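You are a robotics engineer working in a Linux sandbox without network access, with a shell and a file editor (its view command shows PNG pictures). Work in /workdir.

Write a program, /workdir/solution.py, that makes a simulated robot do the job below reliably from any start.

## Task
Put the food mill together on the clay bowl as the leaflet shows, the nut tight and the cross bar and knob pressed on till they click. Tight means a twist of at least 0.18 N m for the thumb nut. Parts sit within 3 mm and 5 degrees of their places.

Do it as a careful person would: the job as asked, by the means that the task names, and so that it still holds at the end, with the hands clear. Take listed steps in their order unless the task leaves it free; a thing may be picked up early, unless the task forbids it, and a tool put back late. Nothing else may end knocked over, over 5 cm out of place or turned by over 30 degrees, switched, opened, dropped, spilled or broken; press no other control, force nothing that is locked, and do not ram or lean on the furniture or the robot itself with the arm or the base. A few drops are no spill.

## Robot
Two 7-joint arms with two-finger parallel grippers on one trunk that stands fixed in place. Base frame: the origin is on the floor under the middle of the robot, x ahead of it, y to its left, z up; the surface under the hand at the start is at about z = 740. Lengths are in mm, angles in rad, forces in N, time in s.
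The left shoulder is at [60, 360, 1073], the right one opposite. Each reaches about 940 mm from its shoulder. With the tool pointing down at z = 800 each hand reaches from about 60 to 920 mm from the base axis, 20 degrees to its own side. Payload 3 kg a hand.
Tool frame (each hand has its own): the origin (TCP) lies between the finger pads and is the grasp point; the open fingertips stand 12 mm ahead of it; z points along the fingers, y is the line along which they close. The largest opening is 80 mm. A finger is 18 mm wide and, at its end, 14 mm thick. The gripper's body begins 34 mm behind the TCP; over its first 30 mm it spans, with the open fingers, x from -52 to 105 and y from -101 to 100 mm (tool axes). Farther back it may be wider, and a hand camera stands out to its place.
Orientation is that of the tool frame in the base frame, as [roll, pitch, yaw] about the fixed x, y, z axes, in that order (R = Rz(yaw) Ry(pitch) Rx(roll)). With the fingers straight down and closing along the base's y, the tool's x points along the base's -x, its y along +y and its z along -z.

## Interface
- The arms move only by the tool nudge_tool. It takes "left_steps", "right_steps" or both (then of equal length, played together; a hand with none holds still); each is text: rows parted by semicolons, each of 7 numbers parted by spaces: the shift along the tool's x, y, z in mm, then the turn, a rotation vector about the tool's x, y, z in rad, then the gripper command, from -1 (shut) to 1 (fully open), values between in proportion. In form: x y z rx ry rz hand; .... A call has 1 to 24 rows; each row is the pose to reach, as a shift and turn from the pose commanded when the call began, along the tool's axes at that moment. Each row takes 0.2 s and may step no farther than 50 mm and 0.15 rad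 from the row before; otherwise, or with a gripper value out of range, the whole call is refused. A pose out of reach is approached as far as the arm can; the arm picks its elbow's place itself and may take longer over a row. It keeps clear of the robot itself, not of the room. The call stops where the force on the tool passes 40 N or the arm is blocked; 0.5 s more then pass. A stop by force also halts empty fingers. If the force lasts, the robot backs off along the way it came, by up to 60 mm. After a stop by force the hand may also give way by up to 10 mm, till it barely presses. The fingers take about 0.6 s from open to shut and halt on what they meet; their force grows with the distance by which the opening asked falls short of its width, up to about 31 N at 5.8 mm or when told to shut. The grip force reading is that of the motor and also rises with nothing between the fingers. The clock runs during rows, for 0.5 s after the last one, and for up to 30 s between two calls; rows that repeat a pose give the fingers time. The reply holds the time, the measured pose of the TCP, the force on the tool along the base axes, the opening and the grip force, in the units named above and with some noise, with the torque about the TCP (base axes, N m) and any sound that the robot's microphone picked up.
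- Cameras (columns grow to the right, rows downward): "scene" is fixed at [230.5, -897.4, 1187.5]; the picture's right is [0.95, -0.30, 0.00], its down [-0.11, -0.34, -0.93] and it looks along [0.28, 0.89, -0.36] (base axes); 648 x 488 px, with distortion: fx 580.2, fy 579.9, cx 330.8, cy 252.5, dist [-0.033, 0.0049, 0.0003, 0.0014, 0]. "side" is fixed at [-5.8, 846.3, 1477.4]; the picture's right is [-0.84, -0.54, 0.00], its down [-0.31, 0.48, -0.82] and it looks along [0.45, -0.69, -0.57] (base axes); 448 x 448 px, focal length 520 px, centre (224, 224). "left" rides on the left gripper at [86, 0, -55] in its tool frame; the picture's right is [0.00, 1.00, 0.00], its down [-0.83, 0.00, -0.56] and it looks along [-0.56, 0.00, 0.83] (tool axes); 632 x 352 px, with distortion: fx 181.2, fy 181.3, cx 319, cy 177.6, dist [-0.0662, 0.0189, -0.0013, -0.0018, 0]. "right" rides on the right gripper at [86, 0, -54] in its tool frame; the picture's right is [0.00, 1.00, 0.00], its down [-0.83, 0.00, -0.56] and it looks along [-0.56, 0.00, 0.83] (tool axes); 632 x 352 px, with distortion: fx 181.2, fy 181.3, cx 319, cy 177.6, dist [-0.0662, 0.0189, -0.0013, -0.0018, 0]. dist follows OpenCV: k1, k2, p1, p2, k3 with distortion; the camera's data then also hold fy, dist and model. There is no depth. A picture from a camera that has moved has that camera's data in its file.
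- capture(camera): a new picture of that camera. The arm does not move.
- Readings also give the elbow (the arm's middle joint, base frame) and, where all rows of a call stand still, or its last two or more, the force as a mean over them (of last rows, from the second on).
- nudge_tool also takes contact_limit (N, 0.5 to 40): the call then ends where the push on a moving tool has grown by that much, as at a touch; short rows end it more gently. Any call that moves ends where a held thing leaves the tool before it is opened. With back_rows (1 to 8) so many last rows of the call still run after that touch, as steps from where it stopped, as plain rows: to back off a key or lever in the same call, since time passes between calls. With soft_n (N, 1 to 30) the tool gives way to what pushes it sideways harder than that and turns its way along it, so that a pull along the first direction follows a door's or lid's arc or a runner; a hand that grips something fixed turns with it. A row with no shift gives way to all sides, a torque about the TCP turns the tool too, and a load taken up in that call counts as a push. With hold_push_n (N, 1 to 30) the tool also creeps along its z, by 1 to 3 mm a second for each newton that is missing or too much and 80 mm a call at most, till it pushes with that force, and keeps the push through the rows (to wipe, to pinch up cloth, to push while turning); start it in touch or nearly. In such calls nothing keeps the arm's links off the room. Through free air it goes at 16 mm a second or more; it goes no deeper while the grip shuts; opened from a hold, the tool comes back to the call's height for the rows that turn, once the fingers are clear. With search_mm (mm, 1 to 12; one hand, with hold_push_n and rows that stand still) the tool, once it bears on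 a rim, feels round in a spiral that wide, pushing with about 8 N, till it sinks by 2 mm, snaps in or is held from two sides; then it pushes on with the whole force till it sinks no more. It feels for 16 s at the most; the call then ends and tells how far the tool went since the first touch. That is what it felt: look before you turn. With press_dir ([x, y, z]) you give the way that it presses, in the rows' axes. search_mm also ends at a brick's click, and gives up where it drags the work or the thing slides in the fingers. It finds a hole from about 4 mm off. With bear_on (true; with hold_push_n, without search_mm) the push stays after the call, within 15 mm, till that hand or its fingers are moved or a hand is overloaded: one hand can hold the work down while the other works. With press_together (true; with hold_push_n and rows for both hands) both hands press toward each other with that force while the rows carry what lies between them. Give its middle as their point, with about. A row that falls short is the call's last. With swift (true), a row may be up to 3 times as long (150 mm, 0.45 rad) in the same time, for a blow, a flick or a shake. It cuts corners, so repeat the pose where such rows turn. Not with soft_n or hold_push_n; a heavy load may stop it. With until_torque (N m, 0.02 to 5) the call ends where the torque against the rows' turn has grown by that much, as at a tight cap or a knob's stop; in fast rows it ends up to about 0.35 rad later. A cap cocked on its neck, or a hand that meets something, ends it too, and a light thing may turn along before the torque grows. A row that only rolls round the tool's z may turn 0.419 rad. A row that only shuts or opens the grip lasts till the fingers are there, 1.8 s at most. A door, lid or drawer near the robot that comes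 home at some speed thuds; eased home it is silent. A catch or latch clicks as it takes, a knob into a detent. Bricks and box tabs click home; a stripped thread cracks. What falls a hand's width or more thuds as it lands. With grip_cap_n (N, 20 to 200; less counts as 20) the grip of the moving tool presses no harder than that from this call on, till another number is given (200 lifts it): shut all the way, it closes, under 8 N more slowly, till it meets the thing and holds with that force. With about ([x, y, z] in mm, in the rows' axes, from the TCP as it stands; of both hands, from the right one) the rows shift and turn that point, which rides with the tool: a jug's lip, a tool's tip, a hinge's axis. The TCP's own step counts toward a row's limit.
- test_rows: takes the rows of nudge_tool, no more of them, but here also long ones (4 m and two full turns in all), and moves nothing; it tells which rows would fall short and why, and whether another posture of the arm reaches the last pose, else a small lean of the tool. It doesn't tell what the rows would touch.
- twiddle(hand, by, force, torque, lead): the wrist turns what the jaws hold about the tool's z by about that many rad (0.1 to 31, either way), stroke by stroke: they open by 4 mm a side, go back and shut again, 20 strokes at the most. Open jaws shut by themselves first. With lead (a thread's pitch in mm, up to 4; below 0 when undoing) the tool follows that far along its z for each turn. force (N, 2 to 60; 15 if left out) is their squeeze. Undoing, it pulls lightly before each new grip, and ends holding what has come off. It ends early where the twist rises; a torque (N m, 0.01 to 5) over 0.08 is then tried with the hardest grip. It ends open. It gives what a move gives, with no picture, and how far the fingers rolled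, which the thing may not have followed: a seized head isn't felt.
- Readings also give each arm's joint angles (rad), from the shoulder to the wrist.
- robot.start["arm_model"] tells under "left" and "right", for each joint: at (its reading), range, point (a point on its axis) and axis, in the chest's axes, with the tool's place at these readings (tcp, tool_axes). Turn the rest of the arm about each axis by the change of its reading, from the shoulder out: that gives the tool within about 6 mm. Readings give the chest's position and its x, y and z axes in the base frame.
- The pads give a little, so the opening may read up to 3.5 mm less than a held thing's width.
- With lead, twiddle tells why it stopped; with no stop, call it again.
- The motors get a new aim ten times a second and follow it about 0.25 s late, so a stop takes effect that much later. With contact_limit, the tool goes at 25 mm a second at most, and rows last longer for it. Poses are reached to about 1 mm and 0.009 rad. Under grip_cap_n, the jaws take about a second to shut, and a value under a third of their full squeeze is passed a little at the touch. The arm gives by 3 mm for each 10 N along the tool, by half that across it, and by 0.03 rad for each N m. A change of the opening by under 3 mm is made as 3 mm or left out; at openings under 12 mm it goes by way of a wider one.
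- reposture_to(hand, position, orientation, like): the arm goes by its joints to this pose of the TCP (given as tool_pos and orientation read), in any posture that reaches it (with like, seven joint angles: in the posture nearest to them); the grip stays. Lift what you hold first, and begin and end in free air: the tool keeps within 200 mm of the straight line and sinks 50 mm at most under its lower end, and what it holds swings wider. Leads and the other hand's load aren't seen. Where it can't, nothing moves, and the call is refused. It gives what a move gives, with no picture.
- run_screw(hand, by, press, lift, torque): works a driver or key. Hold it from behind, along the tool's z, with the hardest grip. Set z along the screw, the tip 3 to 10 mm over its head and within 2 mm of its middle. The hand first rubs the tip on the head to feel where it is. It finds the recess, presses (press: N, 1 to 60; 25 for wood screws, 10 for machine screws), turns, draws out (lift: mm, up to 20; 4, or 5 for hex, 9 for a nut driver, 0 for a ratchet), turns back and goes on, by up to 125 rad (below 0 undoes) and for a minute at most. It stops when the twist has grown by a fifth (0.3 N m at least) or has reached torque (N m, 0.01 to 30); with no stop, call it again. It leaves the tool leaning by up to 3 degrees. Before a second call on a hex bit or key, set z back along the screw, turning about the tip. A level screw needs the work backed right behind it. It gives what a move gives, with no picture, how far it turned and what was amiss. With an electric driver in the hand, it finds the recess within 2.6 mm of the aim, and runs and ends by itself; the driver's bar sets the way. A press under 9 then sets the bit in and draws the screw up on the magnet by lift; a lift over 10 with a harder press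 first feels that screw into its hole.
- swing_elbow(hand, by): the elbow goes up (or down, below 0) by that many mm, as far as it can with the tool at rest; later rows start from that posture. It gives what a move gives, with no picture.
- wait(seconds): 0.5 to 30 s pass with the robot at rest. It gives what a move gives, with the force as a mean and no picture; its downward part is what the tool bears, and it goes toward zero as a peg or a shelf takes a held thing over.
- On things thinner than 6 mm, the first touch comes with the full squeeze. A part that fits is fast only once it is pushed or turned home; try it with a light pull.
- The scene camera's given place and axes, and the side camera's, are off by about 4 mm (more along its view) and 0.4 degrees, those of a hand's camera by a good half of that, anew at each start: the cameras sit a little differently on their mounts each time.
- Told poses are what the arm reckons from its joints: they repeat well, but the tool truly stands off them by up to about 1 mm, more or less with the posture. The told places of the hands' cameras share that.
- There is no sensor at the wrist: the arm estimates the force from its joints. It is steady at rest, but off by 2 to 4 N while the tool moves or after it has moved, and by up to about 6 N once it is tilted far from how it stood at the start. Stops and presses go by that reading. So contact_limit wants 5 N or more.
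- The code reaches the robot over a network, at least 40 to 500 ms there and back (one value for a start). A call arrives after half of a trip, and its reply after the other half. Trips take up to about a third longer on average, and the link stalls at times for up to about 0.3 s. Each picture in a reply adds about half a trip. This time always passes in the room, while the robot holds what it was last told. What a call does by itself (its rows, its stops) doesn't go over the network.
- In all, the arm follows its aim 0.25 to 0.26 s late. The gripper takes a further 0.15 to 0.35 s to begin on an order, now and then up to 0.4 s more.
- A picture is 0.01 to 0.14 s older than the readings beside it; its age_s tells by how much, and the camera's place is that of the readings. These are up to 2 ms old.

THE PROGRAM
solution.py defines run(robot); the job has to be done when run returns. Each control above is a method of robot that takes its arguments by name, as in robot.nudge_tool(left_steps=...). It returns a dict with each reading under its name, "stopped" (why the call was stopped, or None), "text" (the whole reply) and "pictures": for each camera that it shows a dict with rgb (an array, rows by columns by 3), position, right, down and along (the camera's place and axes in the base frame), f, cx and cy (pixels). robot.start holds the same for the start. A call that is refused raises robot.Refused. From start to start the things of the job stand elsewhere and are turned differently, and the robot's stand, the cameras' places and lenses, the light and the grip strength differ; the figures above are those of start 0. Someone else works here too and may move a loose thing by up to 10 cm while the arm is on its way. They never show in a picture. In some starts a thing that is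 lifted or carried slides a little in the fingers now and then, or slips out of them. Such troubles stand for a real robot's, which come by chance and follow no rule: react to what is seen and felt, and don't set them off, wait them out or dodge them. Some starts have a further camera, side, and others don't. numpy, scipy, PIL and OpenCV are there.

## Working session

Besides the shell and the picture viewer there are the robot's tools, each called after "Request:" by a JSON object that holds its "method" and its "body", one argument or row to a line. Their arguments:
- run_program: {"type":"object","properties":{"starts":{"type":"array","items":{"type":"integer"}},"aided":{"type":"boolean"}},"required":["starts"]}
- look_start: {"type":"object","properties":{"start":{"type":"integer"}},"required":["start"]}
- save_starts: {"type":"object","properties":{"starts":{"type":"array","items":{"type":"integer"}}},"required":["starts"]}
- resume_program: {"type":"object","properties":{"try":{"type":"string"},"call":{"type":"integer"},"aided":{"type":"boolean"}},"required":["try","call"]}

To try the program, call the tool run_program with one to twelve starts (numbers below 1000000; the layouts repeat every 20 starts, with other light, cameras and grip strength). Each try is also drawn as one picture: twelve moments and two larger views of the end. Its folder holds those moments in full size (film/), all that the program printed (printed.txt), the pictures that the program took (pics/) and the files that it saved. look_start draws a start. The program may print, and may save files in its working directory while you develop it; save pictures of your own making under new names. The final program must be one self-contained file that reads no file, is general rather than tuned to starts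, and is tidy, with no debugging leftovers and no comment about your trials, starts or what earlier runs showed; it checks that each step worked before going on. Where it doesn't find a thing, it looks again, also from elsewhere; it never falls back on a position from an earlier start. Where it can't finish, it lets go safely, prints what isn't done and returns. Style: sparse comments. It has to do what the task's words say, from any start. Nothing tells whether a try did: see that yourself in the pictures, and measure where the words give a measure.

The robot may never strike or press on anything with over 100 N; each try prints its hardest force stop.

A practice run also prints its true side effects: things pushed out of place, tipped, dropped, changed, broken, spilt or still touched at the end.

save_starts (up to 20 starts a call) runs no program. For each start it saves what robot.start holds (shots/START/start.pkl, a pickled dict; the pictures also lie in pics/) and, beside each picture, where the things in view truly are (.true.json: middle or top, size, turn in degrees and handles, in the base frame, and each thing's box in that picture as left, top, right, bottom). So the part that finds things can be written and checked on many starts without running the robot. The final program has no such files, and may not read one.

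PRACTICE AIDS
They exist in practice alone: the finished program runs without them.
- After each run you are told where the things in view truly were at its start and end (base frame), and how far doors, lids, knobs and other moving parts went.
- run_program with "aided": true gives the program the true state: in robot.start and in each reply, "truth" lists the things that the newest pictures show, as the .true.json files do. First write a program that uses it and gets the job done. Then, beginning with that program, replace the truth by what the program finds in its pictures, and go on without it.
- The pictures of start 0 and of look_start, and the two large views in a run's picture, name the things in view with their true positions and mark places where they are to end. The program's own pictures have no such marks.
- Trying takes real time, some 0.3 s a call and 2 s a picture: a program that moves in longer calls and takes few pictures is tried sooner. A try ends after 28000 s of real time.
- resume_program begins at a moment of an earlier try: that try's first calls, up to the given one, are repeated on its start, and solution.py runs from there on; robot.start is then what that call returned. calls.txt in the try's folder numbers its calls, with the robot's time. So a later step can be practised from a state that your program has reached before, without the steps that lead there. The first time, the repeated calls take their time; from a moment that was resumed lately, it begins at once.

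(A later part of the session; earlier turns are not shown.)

```bash
cd /workdir && cat src/f_plan.py src/g_scene.py
```

```text
# ---------------------------------------------------------------- grips and clearance

LEANS = (0, 0.2, -0.2, 0.45, -0.45, 0.65, -0.65)


class Grip:
    """The hand's pose in a thing's frame. Use is "any", "relay" (only to shift the thing) or "fallen".

    Where the hand has no room, it lets go by drop above the seat, or with the thing aslant on the table.
    """

    def __init__(self, pose, width, bother, use="any", drop=0.0, aslant=0.0):
        self.pose, self.width, self.bother, self.use, self.drop = pose, width, bother, use, drop
        self.opening = max(width + 13, 24)
        self.aslant = Pose(R=turn(-aslant * np.sign(pose.R[2, 0]) * pose.R[:, 1]))


class Part:
    """A thing's grips, and its seat in its base's frame.

    It may first touch at lead above the seat, has gone in at leeway, and is tried at so many taps round its aim.
    """

    def __init__(self, kind, grips, base, seat, lead, leeway, taps=16, clicks=False):
        self.kind, self.grips, self.base, self.seat = kind, grips, base, upright(seat)
        self.lead, self.leeway, self.taps, self.clicks = lead, leeway, taps, clicks

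    def release(self, grip, goal):
        """The part's pose at the moment when it is let go."""
        if not on_table(goal):
            return goal.raised(grip.drop)
        pose = goal @ grip.aslant
        return pose.raised(max(0, goal.p[2] - pose(self.kind.bulk)[:, 2].min()))


def on_table(pose):
    return pose.p[2] < TABLE + 30


def round_yaws():
    return np.linspace(0, 2 * math.pi, ROUND, endpoint=False)


def lean_bother(pitch):
    return 8 * pitch ** 2 + 2 * abs(pitch)


def stem_grips(width, z, drop=0.0, drop_per_lean=0.0):
    grips = []
    for yaw, pitch in itertools.product(round_yaws(), LEANS):
        fall = drop + drop_per_lean * abs(pitch)
        use = "any" if fall < 40 else "relay"
        grips.append(Grip(hand_pose((0, 0, z + 2 * abs(pitch)), yaw, pitch), width, lean_bother(pitch), use, fall))
    return grips


def fallen_grips(width, aslant, places):
    return [Grip(backed(hand_pose((0, 0, z), yaw, pitch), back), width, 0, "fallen", aslant=aslant)
            for yaw in round_yaws() for z, back, pitch in places]


def flat_grips(width, places):
    return [Grip(hand_pose((x, 0, z + 6 * abs(pitch)), yaw, pitch), width, bother + lean_bother(pitch))
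            for x, z, bother in places for yaw in (0, math.pi) for pitch in LEANS]


def crank_grips():
    by_pin = [Grip(hand_pose((CRANK_PIN, 0, 22 + 2 * abs(pitch)), side * math.pi / 2 + skew, pitch), 8,
                   2 + 2 * abs(pitch) + abs(skew), "relay")
              for side in (-1, 1) for skew in (0, -0.3, 0.3) for pitch in LEANS]
    return by_pin + flat_grips(18, [(26, 13.5, 0), (36, 13.5, 0.2), (46, 13.5, 0.6), (30, 15.5, 1)])


def wall_grips():
    return [Grip(hand_pose(78.2 * level(a) + 57 * UP, a + side * math.pi / 2, 0, side * WALL_LEAN), 3.8, abs(math.cos(a)))
            for a in np.radians([*range(30, 151, 15), 210, 225, 240, 300, 315, 330]) for side in (-1, 1)]


PARTS = {part.kind: part for part in (
    Part(HOPPER, wall_grips(), BOWL, (0, 0, 51), 16, 8, taps=1),
    Part(SIEVE, stem_grips(12, 17.5, 18, 120), HOPPER, (0, 0, 3), 24, 22, taps=1),
    Part(PADDLE, stem_grips(12, 64) + fallen_grips(12, 0.45, [(70, 4, -1.45), (70, 4, 1.3)]), SIEVE, (0, 0, 3), 20, 6),
    Part(SPRING, stem_grips(19.4, 22, 20, 30) + fallen_grips(19.4, 0.2, [(20, 6, -1.1), (24, 6, -1.2), (24, 8, 0.8)]),
         PADDLE, (0, 0, 28), 66, 24, taps=7),
    Part(BAR, flat_grips(24, [(0, 8.5, 0), (0, 13, 1), (22, 13, 3), (-22, 13, 3)]), HOPPER, (0, 0, 70), 30, 7.5,
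         clicks=True),
    Part(CRANK, crank_grips(), PADDLE, (0, 0, 74), 20, 3.5),
    Part(NUT, stem_grips(25.4, 14) + fallen_grips(25.4, 0.6, [(7.5, 3.5, -1.1), (7.5, 4.5, 0.9)]),
         PADDLE, (0, 0, 88), 6, 2.2),
    Part(KNOB, stem_grips(31, 28) + fallen_grips(31, 0, [(28, 3, -0.95), (28, 3, 0.6)]),
         CRANK, (CRANK_PIN, 0, 8), 20, 9, clicks=True))}
MILL_BY_BAR = Part(BAR, flat_grips(24, [(-55, 13.5, 0), (55, 13.5, 0)]), HOPPER, (0, 0, 70), 0, 0)


def box_gap(points, low, high):
    return math.sqrt((np.maximum(np.maximum(low - points, points - high), 0) ** 2).sum(1).min(initial=1e6))


def clearance(arm, tool, opening, cloud):
    """How far the fingertips, and the rest of the hand and the forearm, stay from the cloud and the table."""
    half = opening / 2
    boxes = np.array([((-9.5, half, -6), (9.5, half + 14, 10)), ((-10.5, half + 7, -34), (10.5, half + 27, -9)),
                      ((-26, 0, -100), (26, 102, -34)), ((-52, 0, -85), (-26, 25, -42)),
                      ((26, 0, -105), (80, 8, -66)), ((-50, 0, -250), (70, 90, -102))])
    elbow, wrist, _ = arm.skeleton(tool)
    balls = [(tool((93, 0, -66)), 20)] + [(wrist + way * unit(elbow - wrist), 66) for way in (0, 90, 180)]
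    points = tool.inv(cloud)
    points = points[(np.abs(points[:, :2]) < 150).all(1) & (points[:, 2] < 60)]
    points[:, 1] = np.abs(points[:, 1])
    up = tool.R[2] * (1, -np.sign(tool.R[2, 1]), 1)
    gaps = [min(box_gap(points, *ends), tool.p[2] + (ends * up).min(0).sum() - TABLE) for ends in boxes]
    for centre, radius in balls:
        near = cloud[cloud[:, 2] > centre[2] - radius - 50]
        gaps.append(min(box_gap(near, centre, centre), centre[2] - TABLE) - radius)
    return min(gaps[:2]), min(gaps[2:])


def strain(arm, tool, opening, cloud):
    """How awkward the pose is: infinite where it is out of reach or too close to anything."""
    ease = min(arm.skeleton(pose)[2] for pose in (tool, tool.raised(70)))
    if ease < 0 or tool.R[2, 2] > -0.3:
        return math.inf
    tips, body = np.min([clearance(arm, pose, opening, cloud) for pose in (tool, backed(tool, 45))], 0)
    if tips < 1 or body < 4:
        return math.inf
    return 25 / (ease + 8) + 2 / min(tips, 5) + 15 / min(body, 40) + (1 + tool.R[2, 2])


def holding_poses(shaft, towards):
    """The hand that forks the crank's pin, and the one that turns the nut, for the paddle at shaft."""
    fork = hand_pose(shaft + 72 * level(towards) + 99 * UP, towards + math.pi, 1.05)
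    return fork, hand_pose(shaft + 101.5 * UP, towards)


# ---------------------------------------------------------------- the scene

THINGS = (BOWL, HOPPER, BOARD, LEAFLET, BAR, SIEVE, PADDLE, KNOB, NUT, CRANK, SPRING)
SURE = 0.52


def ends(kind, pose):
    """The pose and, for a thing that is the same at both ends, its reverse."""
    return [pose] + [pose @ Pose(2 * kind.middle * UP, turn([math.pi, 0, 0]))] * (kind in (SPRING, NUT))


def alike(kind, pose, reference):
    """Of the poses that look the same as this one, the nearest to the reference."""
    pose = max(ends(kind, pose), key=lambda end: end.R[:, 2] @ reference.R[:, 2])
    twist = (pose.inv @ reference).yaw
    return pose @ upright((0, 0, 0), twist - (kind.turns < ROUND) * wrap(twist, 2 * math.pi / kind.turns))


def measure_hold(kind, held, views):
    """The thing's pose in the tool's frame, and its support. Where it has slid, it has done so downward."""
    down = views[-1].tool.R.T @ -UP
    plumb = Pose(R=turn([0, -math.atan2(down[0], down[2]), 0]))
    views, held = [view.from_tool(plumb) for view in views], plumb @ held
    spin, roll = 0.05 if kind is PADDLE else 0.02, 0.01 if kind in (BAR, CRANK) else 0.05
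    snug = fit(kind.shape, held, views, (0.5, 0.4, 0.5, 0.01, 0.02, spin), reaches=(4, 3, 2, 2, 1.5))
    size = np.linalg.norm(held(kind.bulk), axis=1).max()
    slack = (2 if kind is HOPPER else 0.15, 0.5, 4, roll, 0.1, spin)
    starts = [Pose((0, 0, z), turn([a * min(2 * roll, 10 / size), b * min(0.2, 12 / size), 0])) @ held
              for z in (0, 4, 8, 12) for a in (0, -1, 1) for b in (0, -1, 1)]
    rough = sorted((fit(kind.shape, start, views[-1:], slack, reaches=(8, 6, 4, 3, 2)) for start in starts), key=first)
    slid = max((fit(kind.shape, pose, views, slack, reaches=(3, 2, 1.5)) for _, pose in rough[-6:]), key=first)
    note("hold", kind, held, snug, slid)  # dev
    support, pose = slid if slid[0] > snug[0] + 0.04 else snug
    return support, plumb.inv @ pose


class Scene:
    """Where the things were last seen, which of them belong to the mill by now, and which are fast on it."""

    def __init__(self):
        self.poses, self.mill, self.fast, self.table, self.hopper_yaw = {}, [], set(), None, 0.0

    def cloud(self, near=None, without=(), poses=None):
        poses = {**self.poses, **(poses or {})}
        points = np.vstack([np.zeros((0, 3))] + [pose(k.bulk) for k, pose in poses.items() if k not in without])
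        return points if near is None else points[np.linalg.norm(points[:, :2] - near[:2], axis=1) < 420]

    def loose_top(self, carried):
        """The top of the tallest thing that someone may have moved meanwhile."""
        return self.cloud(without=(LEAFLET, carried, *self.mill))[:, 2].max(initial=TABLE + 20)

    def others(self, kind):
        return [(other.shape, self.poses[other]) for other in self.mill if other is not kind]

    def over_bowl(self, pose):
        return BOWL in self.poses and norm((pose.p - self.poses[BOWL].p)[:2]) < 100 and pose.p[2] > TABLE + 45

    def seats(self, part):
        """The poses in which the part is in its place."""
        kind = part.kind
        if part.base not in (BOWL, *self.mill):
            return []
        place = (self.poses[part.base] @ part.seat).p
        yaw = self.hopper_yaw if kind is HOPPER else self.poses[HOPPER].yaw
        if kind is BAR:
            place[:2] = (place[:2] + self.poses[PADDLE].p[:2]) / 2
        if kind is CRANK:
            yaw += wrap(self.poses[PADDLE].yaw - yaw, math.pi / 2)
        return [upright(place, yaw + 2 * math.pi * k / kind.turns) for k in range(kind.turns)]

    def seat_like(self, part, pose):
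        return min(self.seats(part), key=lambda seat: seat.apart(pose)[1])

    def search(self, kind, chart, known):
        allowed = chart.cover(self.table, 4)
        for other in known:
            similar = other.colour == kind.colour or (kind is SPRING and other is not BOARD)
            if other is not kind and other not in self.mill[1:] and (similar or other in (BOWL, HOPPER, LEAFLET)):
                allowed &= ~chart.cover(self.poses[other](other.bulk * (0.8 if other is BOWL else 1)), 4)
        rating, pose = find(kind, chart, allowed, self.poses.get(BOARD), self.poses.get(kind))
        note("search", kind, rating, pose)  # dev
        return pose if rating > SURE else None

    def survey(self, views):
        if self.mill:
            with contextlib.suppress(Trouble):
                self.spot_mill(nearest_views(views, self.poses[HOPPER].p))
        chart = Chart(views, (150, -700), (1150, 800))
        if self.table is None:
            self.table = chart.places(np.argwhere(chart.table_top()))
        known = list(self.mill)
        for kind in THINGS:
            pose = None if kind in self.mill else self.search(kind, chart, known)
            if pose is not None:
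                self.poses[kind] = pose
                known.append(kind)
        self.poses = {kind: self.poses[kind] for kind in known}

    def spot(self, kind, views):
        """Looks for a loose thing round its last place. The newest view has to show it, too."""
        middle = self.poses[kind](kind.middle)[:2]
        pose = self.search(kind, Chart(views, middle - 160, middle + 160), self.poses)
        if pose is None:
            return False
        if kind is SPRING:
            pose = fit(kind.shape, pose, views, (3, 3, 0.1, 0.003, 0.003, 0.1))[1]
        self.poses[kind] = pose
        return judge(kind, pose, views[-1:], np.zeros(6), reaches=(2,))[0] > 0.7 * SURE

    def spot_mill(self, views):
        """Measures the hopper on the bowl, and takes the parts in it along."""
        last, slack, others = self.poses[HOPPER], (5, 5, 1, 0.004, 0.004, 0.1), self.others(HOPPER)
        fits = [fit(HOPPER.shape, last, views, slack, others)]
        if fits[0][0] < 0.33:
            chart = Chart(views, last.p[:2] - 160, last.p[:2] + 160)
            guesses = chart.search(HOPPER, upright(last.p * UP), np.ones(chart.size, bool))
            fits += [fit(HOPPER.shape, guess, views, slack, others) for _, guess in guesses]
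        support, pose = max(fits, key=first)
        note("mill", HOPPER, support, pose)  # dev
        if support < 0.25:
            raise Trouble("the mill is not where it was")
        shift = upright(pose.p, pose.yaw) @ last.inv
        for kind in self.mill:
            if kind is not BOWL or norm(pose.p - last.p) > 15:
                self.poses[kind] = shift @ self.poses[kind]

    def refine(self, kind, views):
        """Measures a part of the mill that has some play."""
        slack = (0.7, 0.7, 0.3, 0.003, 0.003, 0.05)
        support, pose = fit(kind.shape, self.poses[kind], views, slack, self.others(kind), (4, 3, 2, 2, 1.5))
        note("refine", kind, support, pose)  # dev
        if support > 0.25:
            self.poses[kind] = pose

    def off_centre(self, views):
        """The way from the hopper's middle to the bowl's."""
        hopper = self.poses[HOPPER]
        guesses = [pose.at_height(hopper.p[2] - PARTS[HOPPER].seat.p[2]) for pose in (self.poses[BOWL], upright(hopper.p))]
        support, pose = max((fit(BOWL.shape, guess, views, (5, 5, 0.3, 0.003, 0.003, 0.01), [(HOPPER.shape, hopper)])
                             for guess in guesses), key=first)
        note("bowl", BOWL, support, pose, pose.p - hopper.p)  # dev
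        if support < 0.25:
            raise Trouble("the bowl does not show under the hopper")
        self.poses[BOWL] = pose
        return (pose.p - hopper.p) * (1, 1, 0)

    def inspect(self, part, views):
        """Tells whether the part shows in its place: True, False where it sits askew, None where it doesn't show."""
        kind = part.kind
        if kind is not HOPPER:
            self.spot_mill(views)
        seat = self.seat_like(part, self.poses[kind]).raised(-6 * (kind is NUT and kind in self.fast))
        fits = [fit(kind.shape, seat.raised(lift), views, (2, 2, 2, 0.03, 0.03, 0.1), self.others(kind))
                for lift in ((0,) if kind is SPRING else (0, -6, 7, 14))]
        support, pose = max(fits, key=lambda found: found[0] - 0.004 * abs(found[1].p[2] - seat.p[2]))
        rating = support + np.mean([view.contrast(kind.colour, pose(kind.patch)) for view in views])
        note("inspect", kind, support, rating, seat, pose)  # dev
        if rating < 0.42:
            return None
        if kind is SPRING:
            pose = seat
        off = pose.p - seat.p
        sunk = -8 if kind is NUT else -4
        sits = norm(off[:2]) < (11 if kind is HOPPER else 4.5) and sunk < off[2] < 4 and pose.tilt < 0.07
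        self.poses[kind] = upright((*pose.p[:2], seat.p[2]), pose.yaw) if sits else pose
        return sits
```

```bash
cd /workdir && cat src/h_job.py | head -420
```

```text
# ---------------------------------------------------------------- the job

Option = collections.namedtuple("Option", "cost arm tool grip goal")
SURVEY = ((380, 110, 0), (680, 130, 0), (760, 430, 0), (600, 470, -1.2))
SECOND_SURVEY = ((450, 0, 0.6), (620, 20, -0.6), (700, 290, 0.6), (420, 330, -0.7))
TAPS = [r * level(2 * math.pi * k / count) for r, count in ((0, 1), (1.2, 6), (0, 1), (2.3, 8)) for k in range(count)]
STROKE, SNUG, TIGHT = 0.73, 0.15, 0.24


class Job:
    def __init__(self, robot):
        readings = dict(robot.start)
        self.arms = [Arm(robot, name, readings) for name in ("left", "right")]
        self.scene = Scene()
        self.tried, self.regrips, self.strokes, self.centred = [], collections.Counter(), 0, False

    # ---- getting about

    def fits_through(self, arm, tool, cloud, margin):
        gaps = list(clearance(arm, tool, arm.gap, cloud))
        if arm.load:
            bulk, pose = arm.load.kind.bulk, tool @ arm.held
            gaps += [box_gap(pose.inv(cloud), bulk.min(0), bulk.max(0)), pose(bulk)[:, 2].min() - TABLE]
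        return min(gaps) > margin

    def obstacles(self, arm, near=None):
        return self.scene.cloud(near, [arm.load.kind] if arm.load else [])

    def travel(self, arm, goal):
        """Goes over whatever lies between, and carries no higher than it has to."""
        start, cloud, pace = arm.aim, self.obstacles(arm), 24.0 if arm.load else 40.0
        far = norm((goal.p - start.p)[:2]) > 110 or start.apart(goal)[1] > 0.5
        floor = min(start.p[2], goal.p[2])
        if far and arm.load:
            hang = start.p[2] - (start @ arm.held)(arm.load.kind.bulk)[:, 2].min()
            floor = max(floor, self.scene.loose_top(arm.load.kind) + 12 + hang)
        elif far:
            floor = max(floor, TABLE + 125 if LEAFLET in self.scene.poses else 1075)
        path, needs = [start] + arm.swing(start, goal.at_height(start.p[2]), pace), []
        for pose in path:
            near = cloud[np.linalg.norm(cloud[:, :2] - pose.p[:2], axis=1) < 420]
            z = max(floor, near[:, 2].max(initial=0) + 120)
            while z > floor and self.fits_through(arm, pose.at_height(max(z - 12, floor)), near, 20 if far else 9):
                z = max(z - 12, floor)
            needs.append(min(z, 1120))
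        needs[0], needs[-1] = max(needs[0], start.p[2] * (not far)), max(needs[-1], goal.p[2])
        heights = [min(max(needs[:k + 2]), max(needs[max(k - 1, 0):])) for k in range(len(path))]
        stations = [start] + [pose.at_height(z) for pose, z in zip(path, heights)] + [goal]
        arm.follow([pose for a, b in zip(stations, stations[1:]) if max(a.apart(b)) > 1e-3
                    for pose in straight(a, b, pace + 1)] or [goal])

    def park(self, arm):
        if not arm.parked:
            self.travel(arm, arm.rest)

    def make_way(self, arm):
        for other in self.arms:
            if other is not arm:
                self.park(other)

    def look_from(self, arm, tool, offsets):
        """Views from beside and above the tool pose, each drawn in and raised as far as it takes."""
        self.make_way(arm)
        views, cloud = [], self.obstacles(arm, tool.p)
        for aside, above in offsets:
            pose = tool.moved(aside * unit(tool.R[:, 1] * (1, 1, 0)) + above * UP)
            for _ in range(20):
                if arm.skeleton(pose)[2] < 0 and norm((pose.p - arm.shoulder)[:2]) > 500:
                    pose = pose.moved(8 * unit((arm.shoulder - pose.p) * (1, 1, 0)))
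            while pose.p[2] < 1100 and not self.fits_through(arm, pose, cloud, 12):
                pose = pose.raised(10)
            with contextlib.suppress(OutOfReach):
                self.travel(arm, pose)
            views.append(arm.look())
        return views

    def survey(self, stations=SURVEY):
        views = []
        for arm in self.arms:
            self.make_way(arm)
            arm.opening, shots = WIDE, []
            for x, y, yaw in stations:
                with contextlib.suppress(OutOfReach):
                    self.travel(arm, hand_pose((x, y * arm.side, 1075), yaw * arm.side, -0.17))
                shots.append(arm.shot())
            self.park(arm)
            shots.append(arm.shot())
            if arm.mount is MOUNT:
                arm.calibrate(shots)
            views += [arm.view(*shot) for shot in shots]
        self.scene.survey(views)

    def require(self, *kinds):
        for stations in (SURVEY, SECOND_SURVEY, None):
            missing = [kind.name for kind in kinds if kind not in self.scene.poses]
            if not missing:
                return
            if stations is None:
                raise Trouble(f"the {missing[0]} was not found")
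            self.survey(stations)

    # ---- planning

    def options(self, part, start, goals, poses=None):
        """Ways to take the part from start to one of the goals, the easiest first."""
        kind, options = part.kind, []
        clouds = {"from": self.scene.cloud(start.p, poses={**(poses or {}), kind: start})}
        if goals:
            clouds["to"] = self.scene.cloud(goals[0].p, [kind], poses)
        costs = {}

        def cost(arm, tool, grip, where):
            key = (arm.name, where, *np.round([*tool.p, *30 * tool.R.ravel()]))
            if key not in costs:
                costs[key] = strain(arm, tool, grip.opening, clouds[where])
            return costs[key]

        fallen = start.tilt > 0.6
        uses = {"fallen"} if fallen else {"any", "relay"}
        if goals and not on_table(goals[0]):
            uses &= {"any"}
        for arm, pose, grip in itertools.product(self.arms, ends(kind, start) if fallen else [start], part.grips):
            tool = pose @ grip.pose
            if grip.use in uses and (taking := grip.bother + cost(arm, tool, grip, "from")) < math.inf:
                taking += 1.5 * sum(np.all(np.less(tool.apart(other), (30, 0.4))) for other in self.tried)
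                placings = [(cost(arm, (part.release(grip, goal) @ grip.pose).raised(3), grip, "to"), goal)
                            for goal in goals]
                placing, goal = min(placings, key=first, default=(0, None))
                if placing < math.inf:
                    options.append(Option(taking + placing, arm, tool, grip, goal))
        return sorted(options, key=first)

    def free_places(self, part, start):
        """Poses on bare table, far from other things and within reach of both arms."""
        kind, hull = part.kind, cv2.convexHull(np.float32(self.scene.table))
        cloud, radius = self.scene.cloud(without=[kind])[::3], np.linalg.norm(kind.bulk[:, :2], axis=1).max()
        rated = []
        for x, y in itertools.product(range(300, 860, 35), range(-420, 421, 35)):
            room = (np.linalg.norm(cloud[:, :2] - (x, y), axis=1) - 0.7 * np.minimum(cloud[:, 2] - TABLE, 100)).min()
            reach = max(norm(arm.shoulder[:2] - (x, y)) for arm in self.arms)
            if room > radius + 15 and cv2.pointPolygonTest(hull, (x, y), True) > radius + 25:
                rated.append((max(reach - 700, 0) - min(room - radius, 70) + 0.1 * norm(start.p[:2] - (x, y)), x, y))
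        chosen = []
        for _, x, y in sorted(rated):
            if all(math.dist((x, y), place) > 100 for place in chosen):
                chosen.append((x, y))
        yaws = round_yaws()[::1 if kind.turns == ROUND else 2]
        return [[upright((x, y, TABLE), yaw) for yaw in yaws] for x, y in chosen[:6]]

    def first_in_reach(self, part, options):
        for option in options[:60:3]:
            _, arm, tool, grip, goal = option
            self.make_way(arm)
            end = tool if goal is None else part.release(grip, goal) @ grip.pose
            if arm.reaches(tool.raised(110), tool, tool.raised(110), end.raised(80), end):
                return option
        return None

    def plan(self, part):
        """A way straight to the part's seat, else to a place on the table from which there is one."""
        start, seats = self.scene.poses[part.kind], self.scene.seats(part)
        direct = self.options(part, start, seats) if seats else []
        note("options", part.kind, [(round(o[0], 1), o[1].name) for o in direct[:2]])  # dev
        if choice := self.first_in_reach(part, [option for option in direct if option.cost < 8]):
            return choice
        relays = []
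        for places in self.free_places(part, start):
            for goals in [places] if part.kind.turns == ROUND else [[place] for place in places]:
                there = self.options(part, start, goals)
                if there and (onward := self.options(part, there[0].goal, seats)):
                    relays += [option._replace(cost=option.cost + onward[0].cost) for option in there[:6]]
            if len(relays) > 10:
                break
        note("relays", part.kind, [(round(o[0], 1), o[1].name) for o in sorted(relays, key=first)[:2]])  # dev
        if choice := self.first_in_reach(part, sorted(direct + relays, key=first)):
            return choice
        raise Trouble(f"there is no way to take the {part.kind.name}")

    def teams(self, shaft, towards, cloud):
        """The arms that could hold the crank and turn the nut, the easiest pair first."""
        fork, wrench = holding_poses(shaft, towards)
        teams = []
        for holder, turner in itertools.permutations(self.arms):
            cost = strain(holder, fork, 30, cloud) + strain(holder, backed(fork, 50), 30, cloud)
            cost += max(strain(turner, wrench.moved(spin=k * STROKE * UP), 36, cloud) for k in (-1, 1))
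            cost += abs(wrap(heading(holder.shoulder - shaft) - towards)) ** 2
            cost += 4 * max(0, math.cos(heading(turner.shoulder - shaft) - towards))
            if cost < math.inf:
                teams.append((cost, holder, turner))
        return sorted(teams, key=first)

    def choose_hopper_yaw(self):
        """The crank has to point at an arm that can hold it, and the handle must not bar the way to the parts."""
        scene, rated = self.scene, []
        seat = (scene.poses[BOWL] @ PARTS[HOPPER].seat).p
        for yaw in round_yaws():
            mill = {HOPPER: upright(seat, yaw)}
            teams = self.teams(seat + 6 * UP, yaw, scene.cloud(seat, [k for k in PARTS if k is not HOPPER], mill))
            if not teams:
                continue
            cost, bulk = teams[0][0], mill[HOPPER](HOPPER.bulk[::4])
            for kind in (k for k in PARTS if k is not HOPPER and k in scene.poses):
                points = scene.poses[kind](kind.bulk[::4])
                apart = np.linalg.norm(points[:, None, :2] - bulk[:, :2], axis=2).min()
                if apart < 130:
                    taking = self.options(PARTS[kind], scene.poses[kind], [], mill)
                    cost += min(taking[0].cost if taking else 20, 20) - 1.5 + 30 * (apart < 8)
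            placing = self.options(PARTS[HOPPER], scene.poses[HOPPER], list(mill.values()))
            rated.append((cost + min(placing[0].cost if placing else 8, 8), yaw, teams[0][1]))
        note("yaws", [(round(c, 1), round(math.degrees(y))) for c, y, _ in sorted(rated, key=first)[:4]])  # dev
        for _, yaw, holder in sorted(rated, key=first):
            fork = holding_poses(seat + 6 * UP, yaw)[0]
            if holder.reaches(backed(fork, 50).raised(60), backed(fork, 50), fork):
                return yaw
        raise Trouble("no arm could hold the crank")

    def barred_part(self):
        """A part that a hand can take now, but not when its turn comes and the mill stands in the way."""
        scene = self.scene
        mill = {BOWL: upright(scene.poses[BOWL].p, scene.hopper_yaw)}
        for kind, part in PARTS.items():
            start = scene.poses.get(kind)
            if start and not self.options(part, start, [], mill) and self.options(part, start, []):
                return part
            mill[kind] = mill[part.base] @ part.seat
        return None

    # ---- taking and placing

    def approach(self, part):
        """Brings a hand over the part, and tells how to take it from where it lies now."""
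        kind, scene = part.kind, self.scene
        for _ in range(5):
            self.require(BOWL, kind)
            option = self.plan(part)
            arm, expected = option.arm, scene.poses[kind]
            arm.opening = option.grip.opening
            self.tried.append(option.tool)
            if not any(scene.spot(kind, self.look_from(arm, option.tool, offsets))
                       for offsets in (((-35, 85), (35, 85), (0, 45)), ((40, 170), (-40, 150)))):
                del scene.poses[kind]
                continue
            seen = alike(kind, scene.poses[kind], expected)
            tool = seen @ expected.inv @ option.tool
            shift, angle = seen.apart(expected)
            if shift < 15 and angle < 0.25 and strain(arm, tool, arm.opening, scene.cloud(tool.p)) < math.inf:
                return option._replace(tool=tool)
        raise Trouble(f"the {kind.name} is not where a hand can take it")

    def grasp(self, kind, arm, tool, grip, squeeze=200):
        arm.settle(backed(tool, 30))
        note("grasp", kind, tool)  # dev
        if arm.feel(tool, tool.R[:, 2], 3.5, 7) > 3:
            raise Trouble(f"something is in the way to the {kind.name}")
        arm.grip, arm.held = grip, Pose(arm.pose.inv(tool.p) * (1, 0, 1)) @ grip.pose.inv
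        arm.jaws(SHUT, grip_cap_n=squeeze)
        if not max(grip.width - 4, 1.5) < arm.gap < grip.width + 3:
            raise Trouble(f"the fingers missed the {kind.name}")

    def check_load(self, arm, views):
        """Measures how the part sits in the fingers, and tells whether it sits well."""
        if arm.load.kind is SPRING:
            return True
        support, held = measure_hold(arm.load.kind, arm.held, views)
        if support > 0.33:
            arm.held = held
        return support > 0.33 and held.apart(arm.grip.pose.inv)[1] < 0.13

    def let_go(self, arm, pose):
        self.scene.poses[arm.load.kind] = pose
        arm.jaws(arm.grip.opening)
        arm.move(backed(arm.aim, 45), 12)

    def set_down(self, arm, goal):
        pose = arm.load.release(arm.grip, goal)
        self.check_load(arm, self.look_from(arm, pose @ arm.held.inv, ((0, 35),)))
        tool = pose @ arm.held.inv
        arm.move(tool.raised(16), 10)
        arm.feel(tool.raised(-4), -UP, 1.8, 6)
        self.let_go(arm, goal)

    def line_up(self, arm, goal):
        """Measures the held part and its seat, and brings the one over the other."""
        part, kind, scene = arm.load, arm.load.kind, self.scene
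        top = scene.cloud(without=set(THINGS) - {BOWL, *scene.mill})[:, 2].max()
        hover, side = max(part.lead, top - goal.p[2]) + 18, np.sign(arm.held.p[1])
        asides = (0, 65 * side, 130 * side) if kind is HOPPER else (-32, 32, 0)
        views = self.look_from(arm, goal @ arm.held.inv, [(aside, hover + 8 * (aside != 0)) for aside in asides])
        if not self.check_load(arm, views) and self.regrips[kind] < 2:
            self.regrips[kind] += 1
            raise Trouble(f"the {kind.name} has shifted in the fingers")
        views = [view.without((view.tool @ arm.held)(kind.bulk)) for view in views]
        if kind is not HOPPER:
            scene.spot_mill(views)
        elif not scene.spot(BOWL, views):
            raise Trouble("the bowl is not where it was")
        if PADDLE in scene.mill:
            scene.refine(CRANK if kind is KNOB else PADDLE, views)
        seat = scene.seat_like(part, goal)
        tool = seat @ arm.held.inv
        note("seat", kind, seat, tool)  # dev
        self.travel(arm, tool.raised(hover))
        arm.settle(tool.raised(max(part.lead, arm.grip.drop) + 4), 12)
        return seat

    def lower(self, arm, seat):
        """Lowers the part, tapping round where it is blocked. Tells whether it has gone in."""
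        part, tool = arm.load, seat @ arm.held.inv
        end = arm.grip.drop or -1.5
        for count, tap in enumerate(TAPS[:part.taps]):
            aim = tool.moved(tap)
            if count:
                arm.follow([arm.aim.raised(3), aim.at_height(arm.aim.p[2] + 3)])
            short = end + arm.feel(aim.raised(end), -UP, 1.8, 9 if part.clicks else 6)
            note("down", part.kind, tap, short)  # dev
            if short < max(part.leeway, end + 4):
                return True
        arm.move(arm.aim.at_height(tool.p[2] + part.lead + 18), 5)
        return False

    def centre_paddle(self, arm, seat):
        """The sieve has play in the hopper, and the cross bar only fits a shaft that stands in the middle."""
        seat = Pose((*self.scene.poses[HOPPER].p[:2], seat.p[2]), seat.R)
        tool = seat @ arm.held.inv
        arm.follow([arm.aim.raised(3), tool.at_height(arm.aim.p[2] + 4)])
        arm.feel(tool.raised(-1.5), -UP, 1.8, 6)
        return seat

    def press_home(self, arm):
        limits = [14, 18, 22, 26, 30]
        while "snap" not in arm.heard and "click" not in arm.heard:
            if not limits:
                raise Trouble(f"the {arm.load.kind.name} did not click")
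            limit = limits.pop(0)
            arm.feel(arm.aim.raised(-6 - 0.35 * limit), -UP, 1.2, limit)
            note("press", limit, arm.heard, arm.pose)  # dev
        self.scene.fast.add(arm.load.kind)

    def insert(self, arm, goal):
        part, arm.heard = arm.load, ""
        for _ in range(2):
            seat = self.line_up(arm, goal)
            if self.lower(arm, seat):
                break
        else:
            raise Trouble(f"the {part.kind.name} does not go on")
        if part.kind is PADDLE:
            seat = self.centre_paddle(arm, seat)
        if part.clicks:
            self.press_home(arm)
        self.let_go(arm, seat)

    def bring(self, part):
        """Takes the part to its seat, or to a better place on the table."""
        _, arm, tool, grip, goal = self.approach(part)
        self.grasp(part.kind, arm, tool, grip)
        arm.load = part
        arm.move(arm.aim.raised(25), 6)
        if on_table(goal):
            self.set_down(arm, goal)
        else:
            self.insert(arm, goal)

    def nearest_arm(self, point):
        return min(self.arms, key=lambda arm: (arm.parked, norm(arm.shoulder - point)))

    def confirm(self, part):
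        """Looks whether the part sits in its place. If it doesn't, it counts as a loose thing again."""
        scene, kind = self.scene, part.kind
        middle = scene.poses[kind](kind.middle)
        arm = self.nearest_arm(middle)
        for offsets in (((35, 85), (-35, 85)), ((75, 75), (-75, 75), (0, 55))):
            sits = scene.inspect(part, self.look_from(arm, Pose(middle, arm.aim.R), offsets))
            if sits:
                break
        scene.mill = [other for other in scene.mill if other is not kind]
        if kind in scene.fast or (sits and not part.clicks):
            scene.mill = [*(scene.mill or [BOWL]), kind]
        elif sits is None:
            del scene.poses[kind]
        return kind in scene.mill

    def mount(self, part):
        scene, kind = self.scene, part.kind
        for _ in range(7):
            if not (kind in scene.poses and scene.over_bowl(scene.poses[kind]) and self.confirm(part)):
                self.bring(part)
            elif kind is NUT and kind not in scene.fast:
                self.tighten()
            else:
                return
        raise Trouble(f"the {kind.name} does not stay in its place")

    # ---- the nut

    def fork_crank(self, shaft, towards):
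        """One hand takes the crank's pin between its fingers and swings it over the bar. Tells both hands' roles."""
        fork, _ = holding_poses(shaft, self.scene.poses[CRANK].yaw)
        for _, holder, turner in self.teams(shaft, towards, self.scene.cloud(shaft)):
            self.make_way(holder)
            if holder.reaches(backed(fork, 50).raised(60), backed(fork, 50), fork):
                break
        else:
            raise Trouble("no arm can hold the crank")
        holder.opening = 30
        self.travel(holder, backed(fork, 50))
        holder.settle(backed(fork, 30))
        if holder.feel(fork, fork.R[:, 2], 4, 8) > 4:
            raise Trouble("something is in the way to the crank's pin")
        holder.jaws(13)
        holder.move(holding_poses(shaft, towards)[0], 4)
        self.scene.poses[CRANK] = upright(self.scene.poses[CRANK].p, towards)
        return holder, turner

    def stroke(self, holder, turner, wrench, outward, snug):
        """Turns the nut on, and tells the greatest twist, which shows in the force of the pin on the holding hand.

        Till the nut is snug, a push toward the gripped pin keeps the crank square on the shaft.
```

```bash
cd /workdir && cat src/h_job.py | tail -n +421; cat dev/hooks.py dev/build.py
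```

```text
        """
        def bearing():
            return holder.reading("force") @ np.cross(outward, UP) * CRANK_PIN / 1000

        pushing = not snug and self.strokes > 8
        if pushing != (holder.opening == SHUT):
            holder.jaws(SHUT if pushing else 13, grip_cap_n=20)
        turner.roll_to(wrench.raised(-min(0.2 * self.strokes, 1.5)).moved(spin=STROKE * UP))
        rest, twists, steps = bearing(), [], 8 if snug else 2
        turner.jaws(SHUT, grip_cap_n=200 if snug else 20)
        if turner.gap < 20:
            self.strokes = 0
            raise Trouble("the nut is not on its stud")
        self.strokes += 1
        if pushing:
            turner.move(turner.aim.moved(4 * outward))
        for _ in range(steps):
            stopped = turner.roll(2 * STROKE / steps, until_torque=0.6)
            twists.append(bearing() - rest)
            if stopped or twists[-1] > (TIGHT if snug else SNUG):
                break
        if pushing:
            turner.move(turner.aim.moved(-4 * outward))
        turner.jaws(33)
        note("stroke", self.strokes, twists, holder.gap)  # dev
        return max(twists)

    def tighten(self):
        """The nut counts as tight once it has resisted three strokes running: the first bite may ease off again."""
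        scene = self.scene
        shaft, towards = scene.poses[PADDLE].p, scene.poses[HOPPER].yaw + 0.03
        holder, turner = self.fork_crank(shaft, towards)
        wrench = holding_poses(shaft, towards)[1]
        turner.opening = 36
        self.travel(turner, wrench.raised(60))
        turner.settle(wrench.raised(25))
        if turner.feel(wrench, -UP, 4, 8) > 3:
            raise Trouble("something is in the way to the nut")
        peaks = [0.0]
        while min(peaks[-3:]) < TIGHT:
            if len(peaks) > 50:
                raise Trouble("the nut does not get tight")
            peaks.append(self.stroke(holder, turner, wrench, level(towards), max(peaks[-2:]) > SNUG))
        scene.fast.add(NUT)
        self.clear_hands()

    # ---- the end

    def centre_mill(self):
        """The hopper has play on the bowl: slides it to the middle by the cross bar."""
        scene = self.scene
        for _ in range(5):
            option = self.first_in_reach(MILL_BY_BAR, self.options(MILL_BY_BAR, scene.poses[BAR], []))
            if option is None:
                raise Trouble("there is no way to take the mill")
            _, arm, tool, grip, _ = option
            arm.opening = grip.opening
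            views = self.look_from(arm, Pose(scene.poses[BAR].p, tool.R), ((-110, 80), (110, 80), (0, 80)))
            scene.spot_mill(views)
            off = scene.off_centre(views)
            if norm(off) < 1.4:
                self.centred = True
                return
            tool = scene.poses[BAR] @ grip.pose
            self.travel(arm, backed(tool, 45))
            self.grasp(BAR, arm, tool, grip, squeeze=20)
            arm.move(arm.aim.moved(off + 0.5 * unit(off)), 5)
            arm.jaws(grip.opening)
            arm.move(backed(arm.aim, 45), 12)
        raise Trouble("the mill does not stay in the middle of the bowl")

    # ---- when things go wrong

    def look_for_lost(self, arm):
        """Looks where the part has come down. Over the bowl it may have fallen into its place."""
        scene, part, pose = self.scene, arm.lost, arm.pose @ arm.held
        note("SLIP", part.kind, pose)  # dev
        arm.lost, arm.opening = None, arm.grip.opening
        if scene.over_bowl(pose) and scene.seats(part):
            scene.poses[part.kind] = scene.seat_like(part, pose)
            arm.move(arm.aim.raised(40), 12)
            return
        scene.poses[part.kind] = below = upright(pose.at_height(TABLE).p, pose.yaw)
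        arm.move(arm.aim.raised(40), 12)
        above = hand_pose(below.p, heading(below.p - arm.shoulder), -0.17)
        if not scene.spot(part.kind, self.look_from(arm, above, ((-90, 190), (90, 190), (0, 150)))):
            del scene.poses[part.kind]

    def put_aside(self, arm):
        part, grip = arm.load, arm.grip
        arm.move(arm.aim.raised(part.lead + 20), 8)
        for places in self.free_places(part, arm.aim):
            cloud = self.scene.cloud(places[0].p, [part.kind])
            cost, goal = min(((strain(arm, (part.release(grip, goal) @ grip.pose).raised(3), grip.opening, cloud), goal)
                              for goal in places), key=first)
            if cost < math.inf:
                self.set_down(arm, goal)
                return
        raise Trouble(f"there is no room to put the {part.kind.name} down")

    def clear_hands(self):
        """Puts down what the hands carry, and takes them away, the more upright one first."""
        for arm in sorted(self.arms, key=lambda arm: arm.aim.R[2, 2]):
            if arm.load:
                self.put_aside(arm)
            elif not arm.parked and arm.aim.p[2] < TABLE + 200:
                arm.jaws(max(arm.opening, min(arm.gap + 14, WIDE), 30))
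                arm.move(backed(arm.aim, 50), 10)
            self.park(arm)

    def persist(self, step, *arguments):
        """Tries the step again after a trouble, unless the same one keeps coming up."""
        troubles = collections.Counter()
        while True:
            try:
                if lost := [arm for arm in self.arms if arm.lost]:
                    self.look_for_lost(lost[0])
                elif troubles:
                    self.clear_hands()
                    if sum(troubles.values()) > 1:
                        self.survey()
                return step(*arguments)
            except Trouble as trouble:
                note("TROUBLE", str(trouble))  # dev
                troubles[str(trouble)] += 1
                if troubles[str(trouble)] > (6 if isinstance(trouble, Slip) else 3) or sum(troubles.values()) > 12:
                    raise
                print(f"Trying again: {trouble}.")

    def give_up(self):
        with contextlib.suppress(Trouble):
            self.clear_hands()
        for arm in self.arms:
            with contextlib.suppress(Trouble):
                if arm.load:
                    arm.feel(arm.aim.at_height(TABLE), -UP, 5, 7)
                    self.let_go(arm, arm.pose @ arm.held)
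                self.park(arm)

    # ---- the whole

    def prepare(self):
        self.require(BOWL, HOPPER)
        for _ in range(3):
            self.scene.hopper_yaw = self.choose_hopper_yaw()
            if (part := self.barred_part()) is None:
                return
            self.bring(part)

    def assemble(self):
        self.persist(self.prepare)
        for part in PARTS.values():
            self.persist(self.mount, part)
        self.persist(self.centre_mill)
        self.persist(self.clear_hands)

    def left_to_do(self):
        steps = [f"fit the {kind.name}" for kind in PARTS if kind not in self.scene.mill]
        steps += ["tighten the nut"] * (NUT not in self.scene.fast) + ["centre the mill"] * (not self.centred)
        return steps + [f"take the {arm.name} hand away" for arm in self.arms if not arm.parked]


def run(robot):
    job = Job(robot)
    try:
        job.assemble()
    except Trouble as trouble:
        job.give_up()
        print(f"Stopped because {trouble}. Not done: {', '.join(job.left_to_do()) or 'nothing'}.")
    else:
        print("The food mill stands assembled on the bowl.")
import pickle,time
LOG=[]; OUT=open('log.txt','w'); JOB=[None]; TRUTH={}; NCALL=[0]
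NAMES={'clay bowl':'bowl','mill hopper':'hopper','sieve disc':'sieve','mill paddle':'paddle','mill spring':'spring','cross bar':'bar','crank arm':'crank','thumb nut':'nut','crank knob':'knob','instruction leaflet':'leaflet','wide drying board':'board'}
def fmt(x):
    if isinstance(x,Pose):
        z=x.R[:,2]*np.sign(x.R[2,2]); yaw=x.yaw if x.R[2,2]>0 else Pose(R=x.R@DOWN).yaw
        return '(%.1f %.1f %.1f y%.1f t%.1f,%.1f)'%(*x.p,math.degrees(yaw),math.degrees(z[0]),math.degrees(z[1]))
    if isinstance(x,Kind): return x.name
    if isinstance(x,(float,np.floating)): return '%.2f'%x
    if isinstance(x,(tuple,list,np.ndarray)): return '['+' '.join(fmt(v) for v in x)+']'
    return str(x)
def true_of(kind):
    t=TRUTH.get(kind.name)
    if not t: return ''
    c=np.array(t['centre'],float); y=math.radians(t['yaw']); m={'hopper':(0,-42.5),'crank':(33.7,0)}.get(kind.name,(0,0)); c[:2]-=turn(y*UP)[:2,:2]@m
    return ' TRUE(%.1f %.1f %.0f y%.0f t%s)'%(c[0],c[1],t['foot_top_z'][0],t['yaw'],t['tilt'])
def note(*a):
    t=JOB[0].arms[0].readings['time_s']; k=[x for x in a if isinstance(x,Kind)]
    print('%6.1f #%d'%(t,NCALL[0]),*map(fmt,a),true_of(k[0]) if k and a[0] not in('hold','options','relays') else '',file=OUT,flush=True)
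    LOG.append(dict(tag='note',a=[(x.p,x.R) if isinstance(x,Pose) else x.name if isinstance(x,Kind) else x for x in a if not isinstance(x,Arm)]))
def log_call(arm,poses,options,reply):
    ex=[l[:200] for l in reply['text'].split('\n') if not l.startswith(('left_','right_','chest','time_s','left joints','right joints'))]
    w,a=arm.pose.apart(poses[-1])
    print('      . %6.1f #%d %s n%d %s err %.1f %.3f gap %.1f F%s %s %s'%(reply['time_s'],NCALL[0],arm.name[0],len(poses),fmt(arm.pose),w,a,arm.gap,reply[arm.name+'_force'],options or '',ex or ''),file=OUT,flush=True)
class Spy:
    def __init__(s,r): s._r=r; s.start=r.start; s.Refused=r.Refused
    def __getattr__(s,n):
        f=getattr(s._r,n)
        def g(**k):
            NCALL[0]+=1; r=f(**k)
            if n=='capture':
                for t in r.get('truth') or []: TRUTH[NAMES[t['name']]]=t
                a=[a for a in JOB[0].arms if a.name==k['camera']]
                if a: a=a[0]; LOG.append(dict(tag='pic',n=NCALL[0],cam=a.name,pic=r['pictures'][a.name],p=a.pose.p,R=a.pose.R,gap=a.gap,truth=r.get('truth'),load=a.load and a.load.kind.name,held=a.load and (a.held.p,a.held.R)))
            return r
        return g
_Job,_run=Job,run
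def Job(robot):
    JOB[0]=_Job(robot); return JOB[0]
def run(robot):
    t0=time.process_time()
    try: _run(Spy(robot))
    finally:
        pickle.dump(LOG+[dict(tag='cal',arms={a.name:(a.mount.p,a.bias,a.tint) for a in JOB[0].arms})],open('log.pkl','wb')); print('cpu %.0f'%(time.process_time()-t0))
import sys,glob,re
files=sorted(glob.glob('/workdir/src/*.py'))
mode=sys.argv[1]
s=''.join(open(f).read() for f in files)
if mode=='final':
    s=''.join(l for l in s.splitlines(True) if not l.rstrip().endswith('# dev'))
else:
    for f in sys.argv[2:]: s+='\n\n'+open(f).read()
open('/workdir/solution.py','w').write(s); compile(s,'s','exec'); print(len(s.splitlines()),'lines')
```

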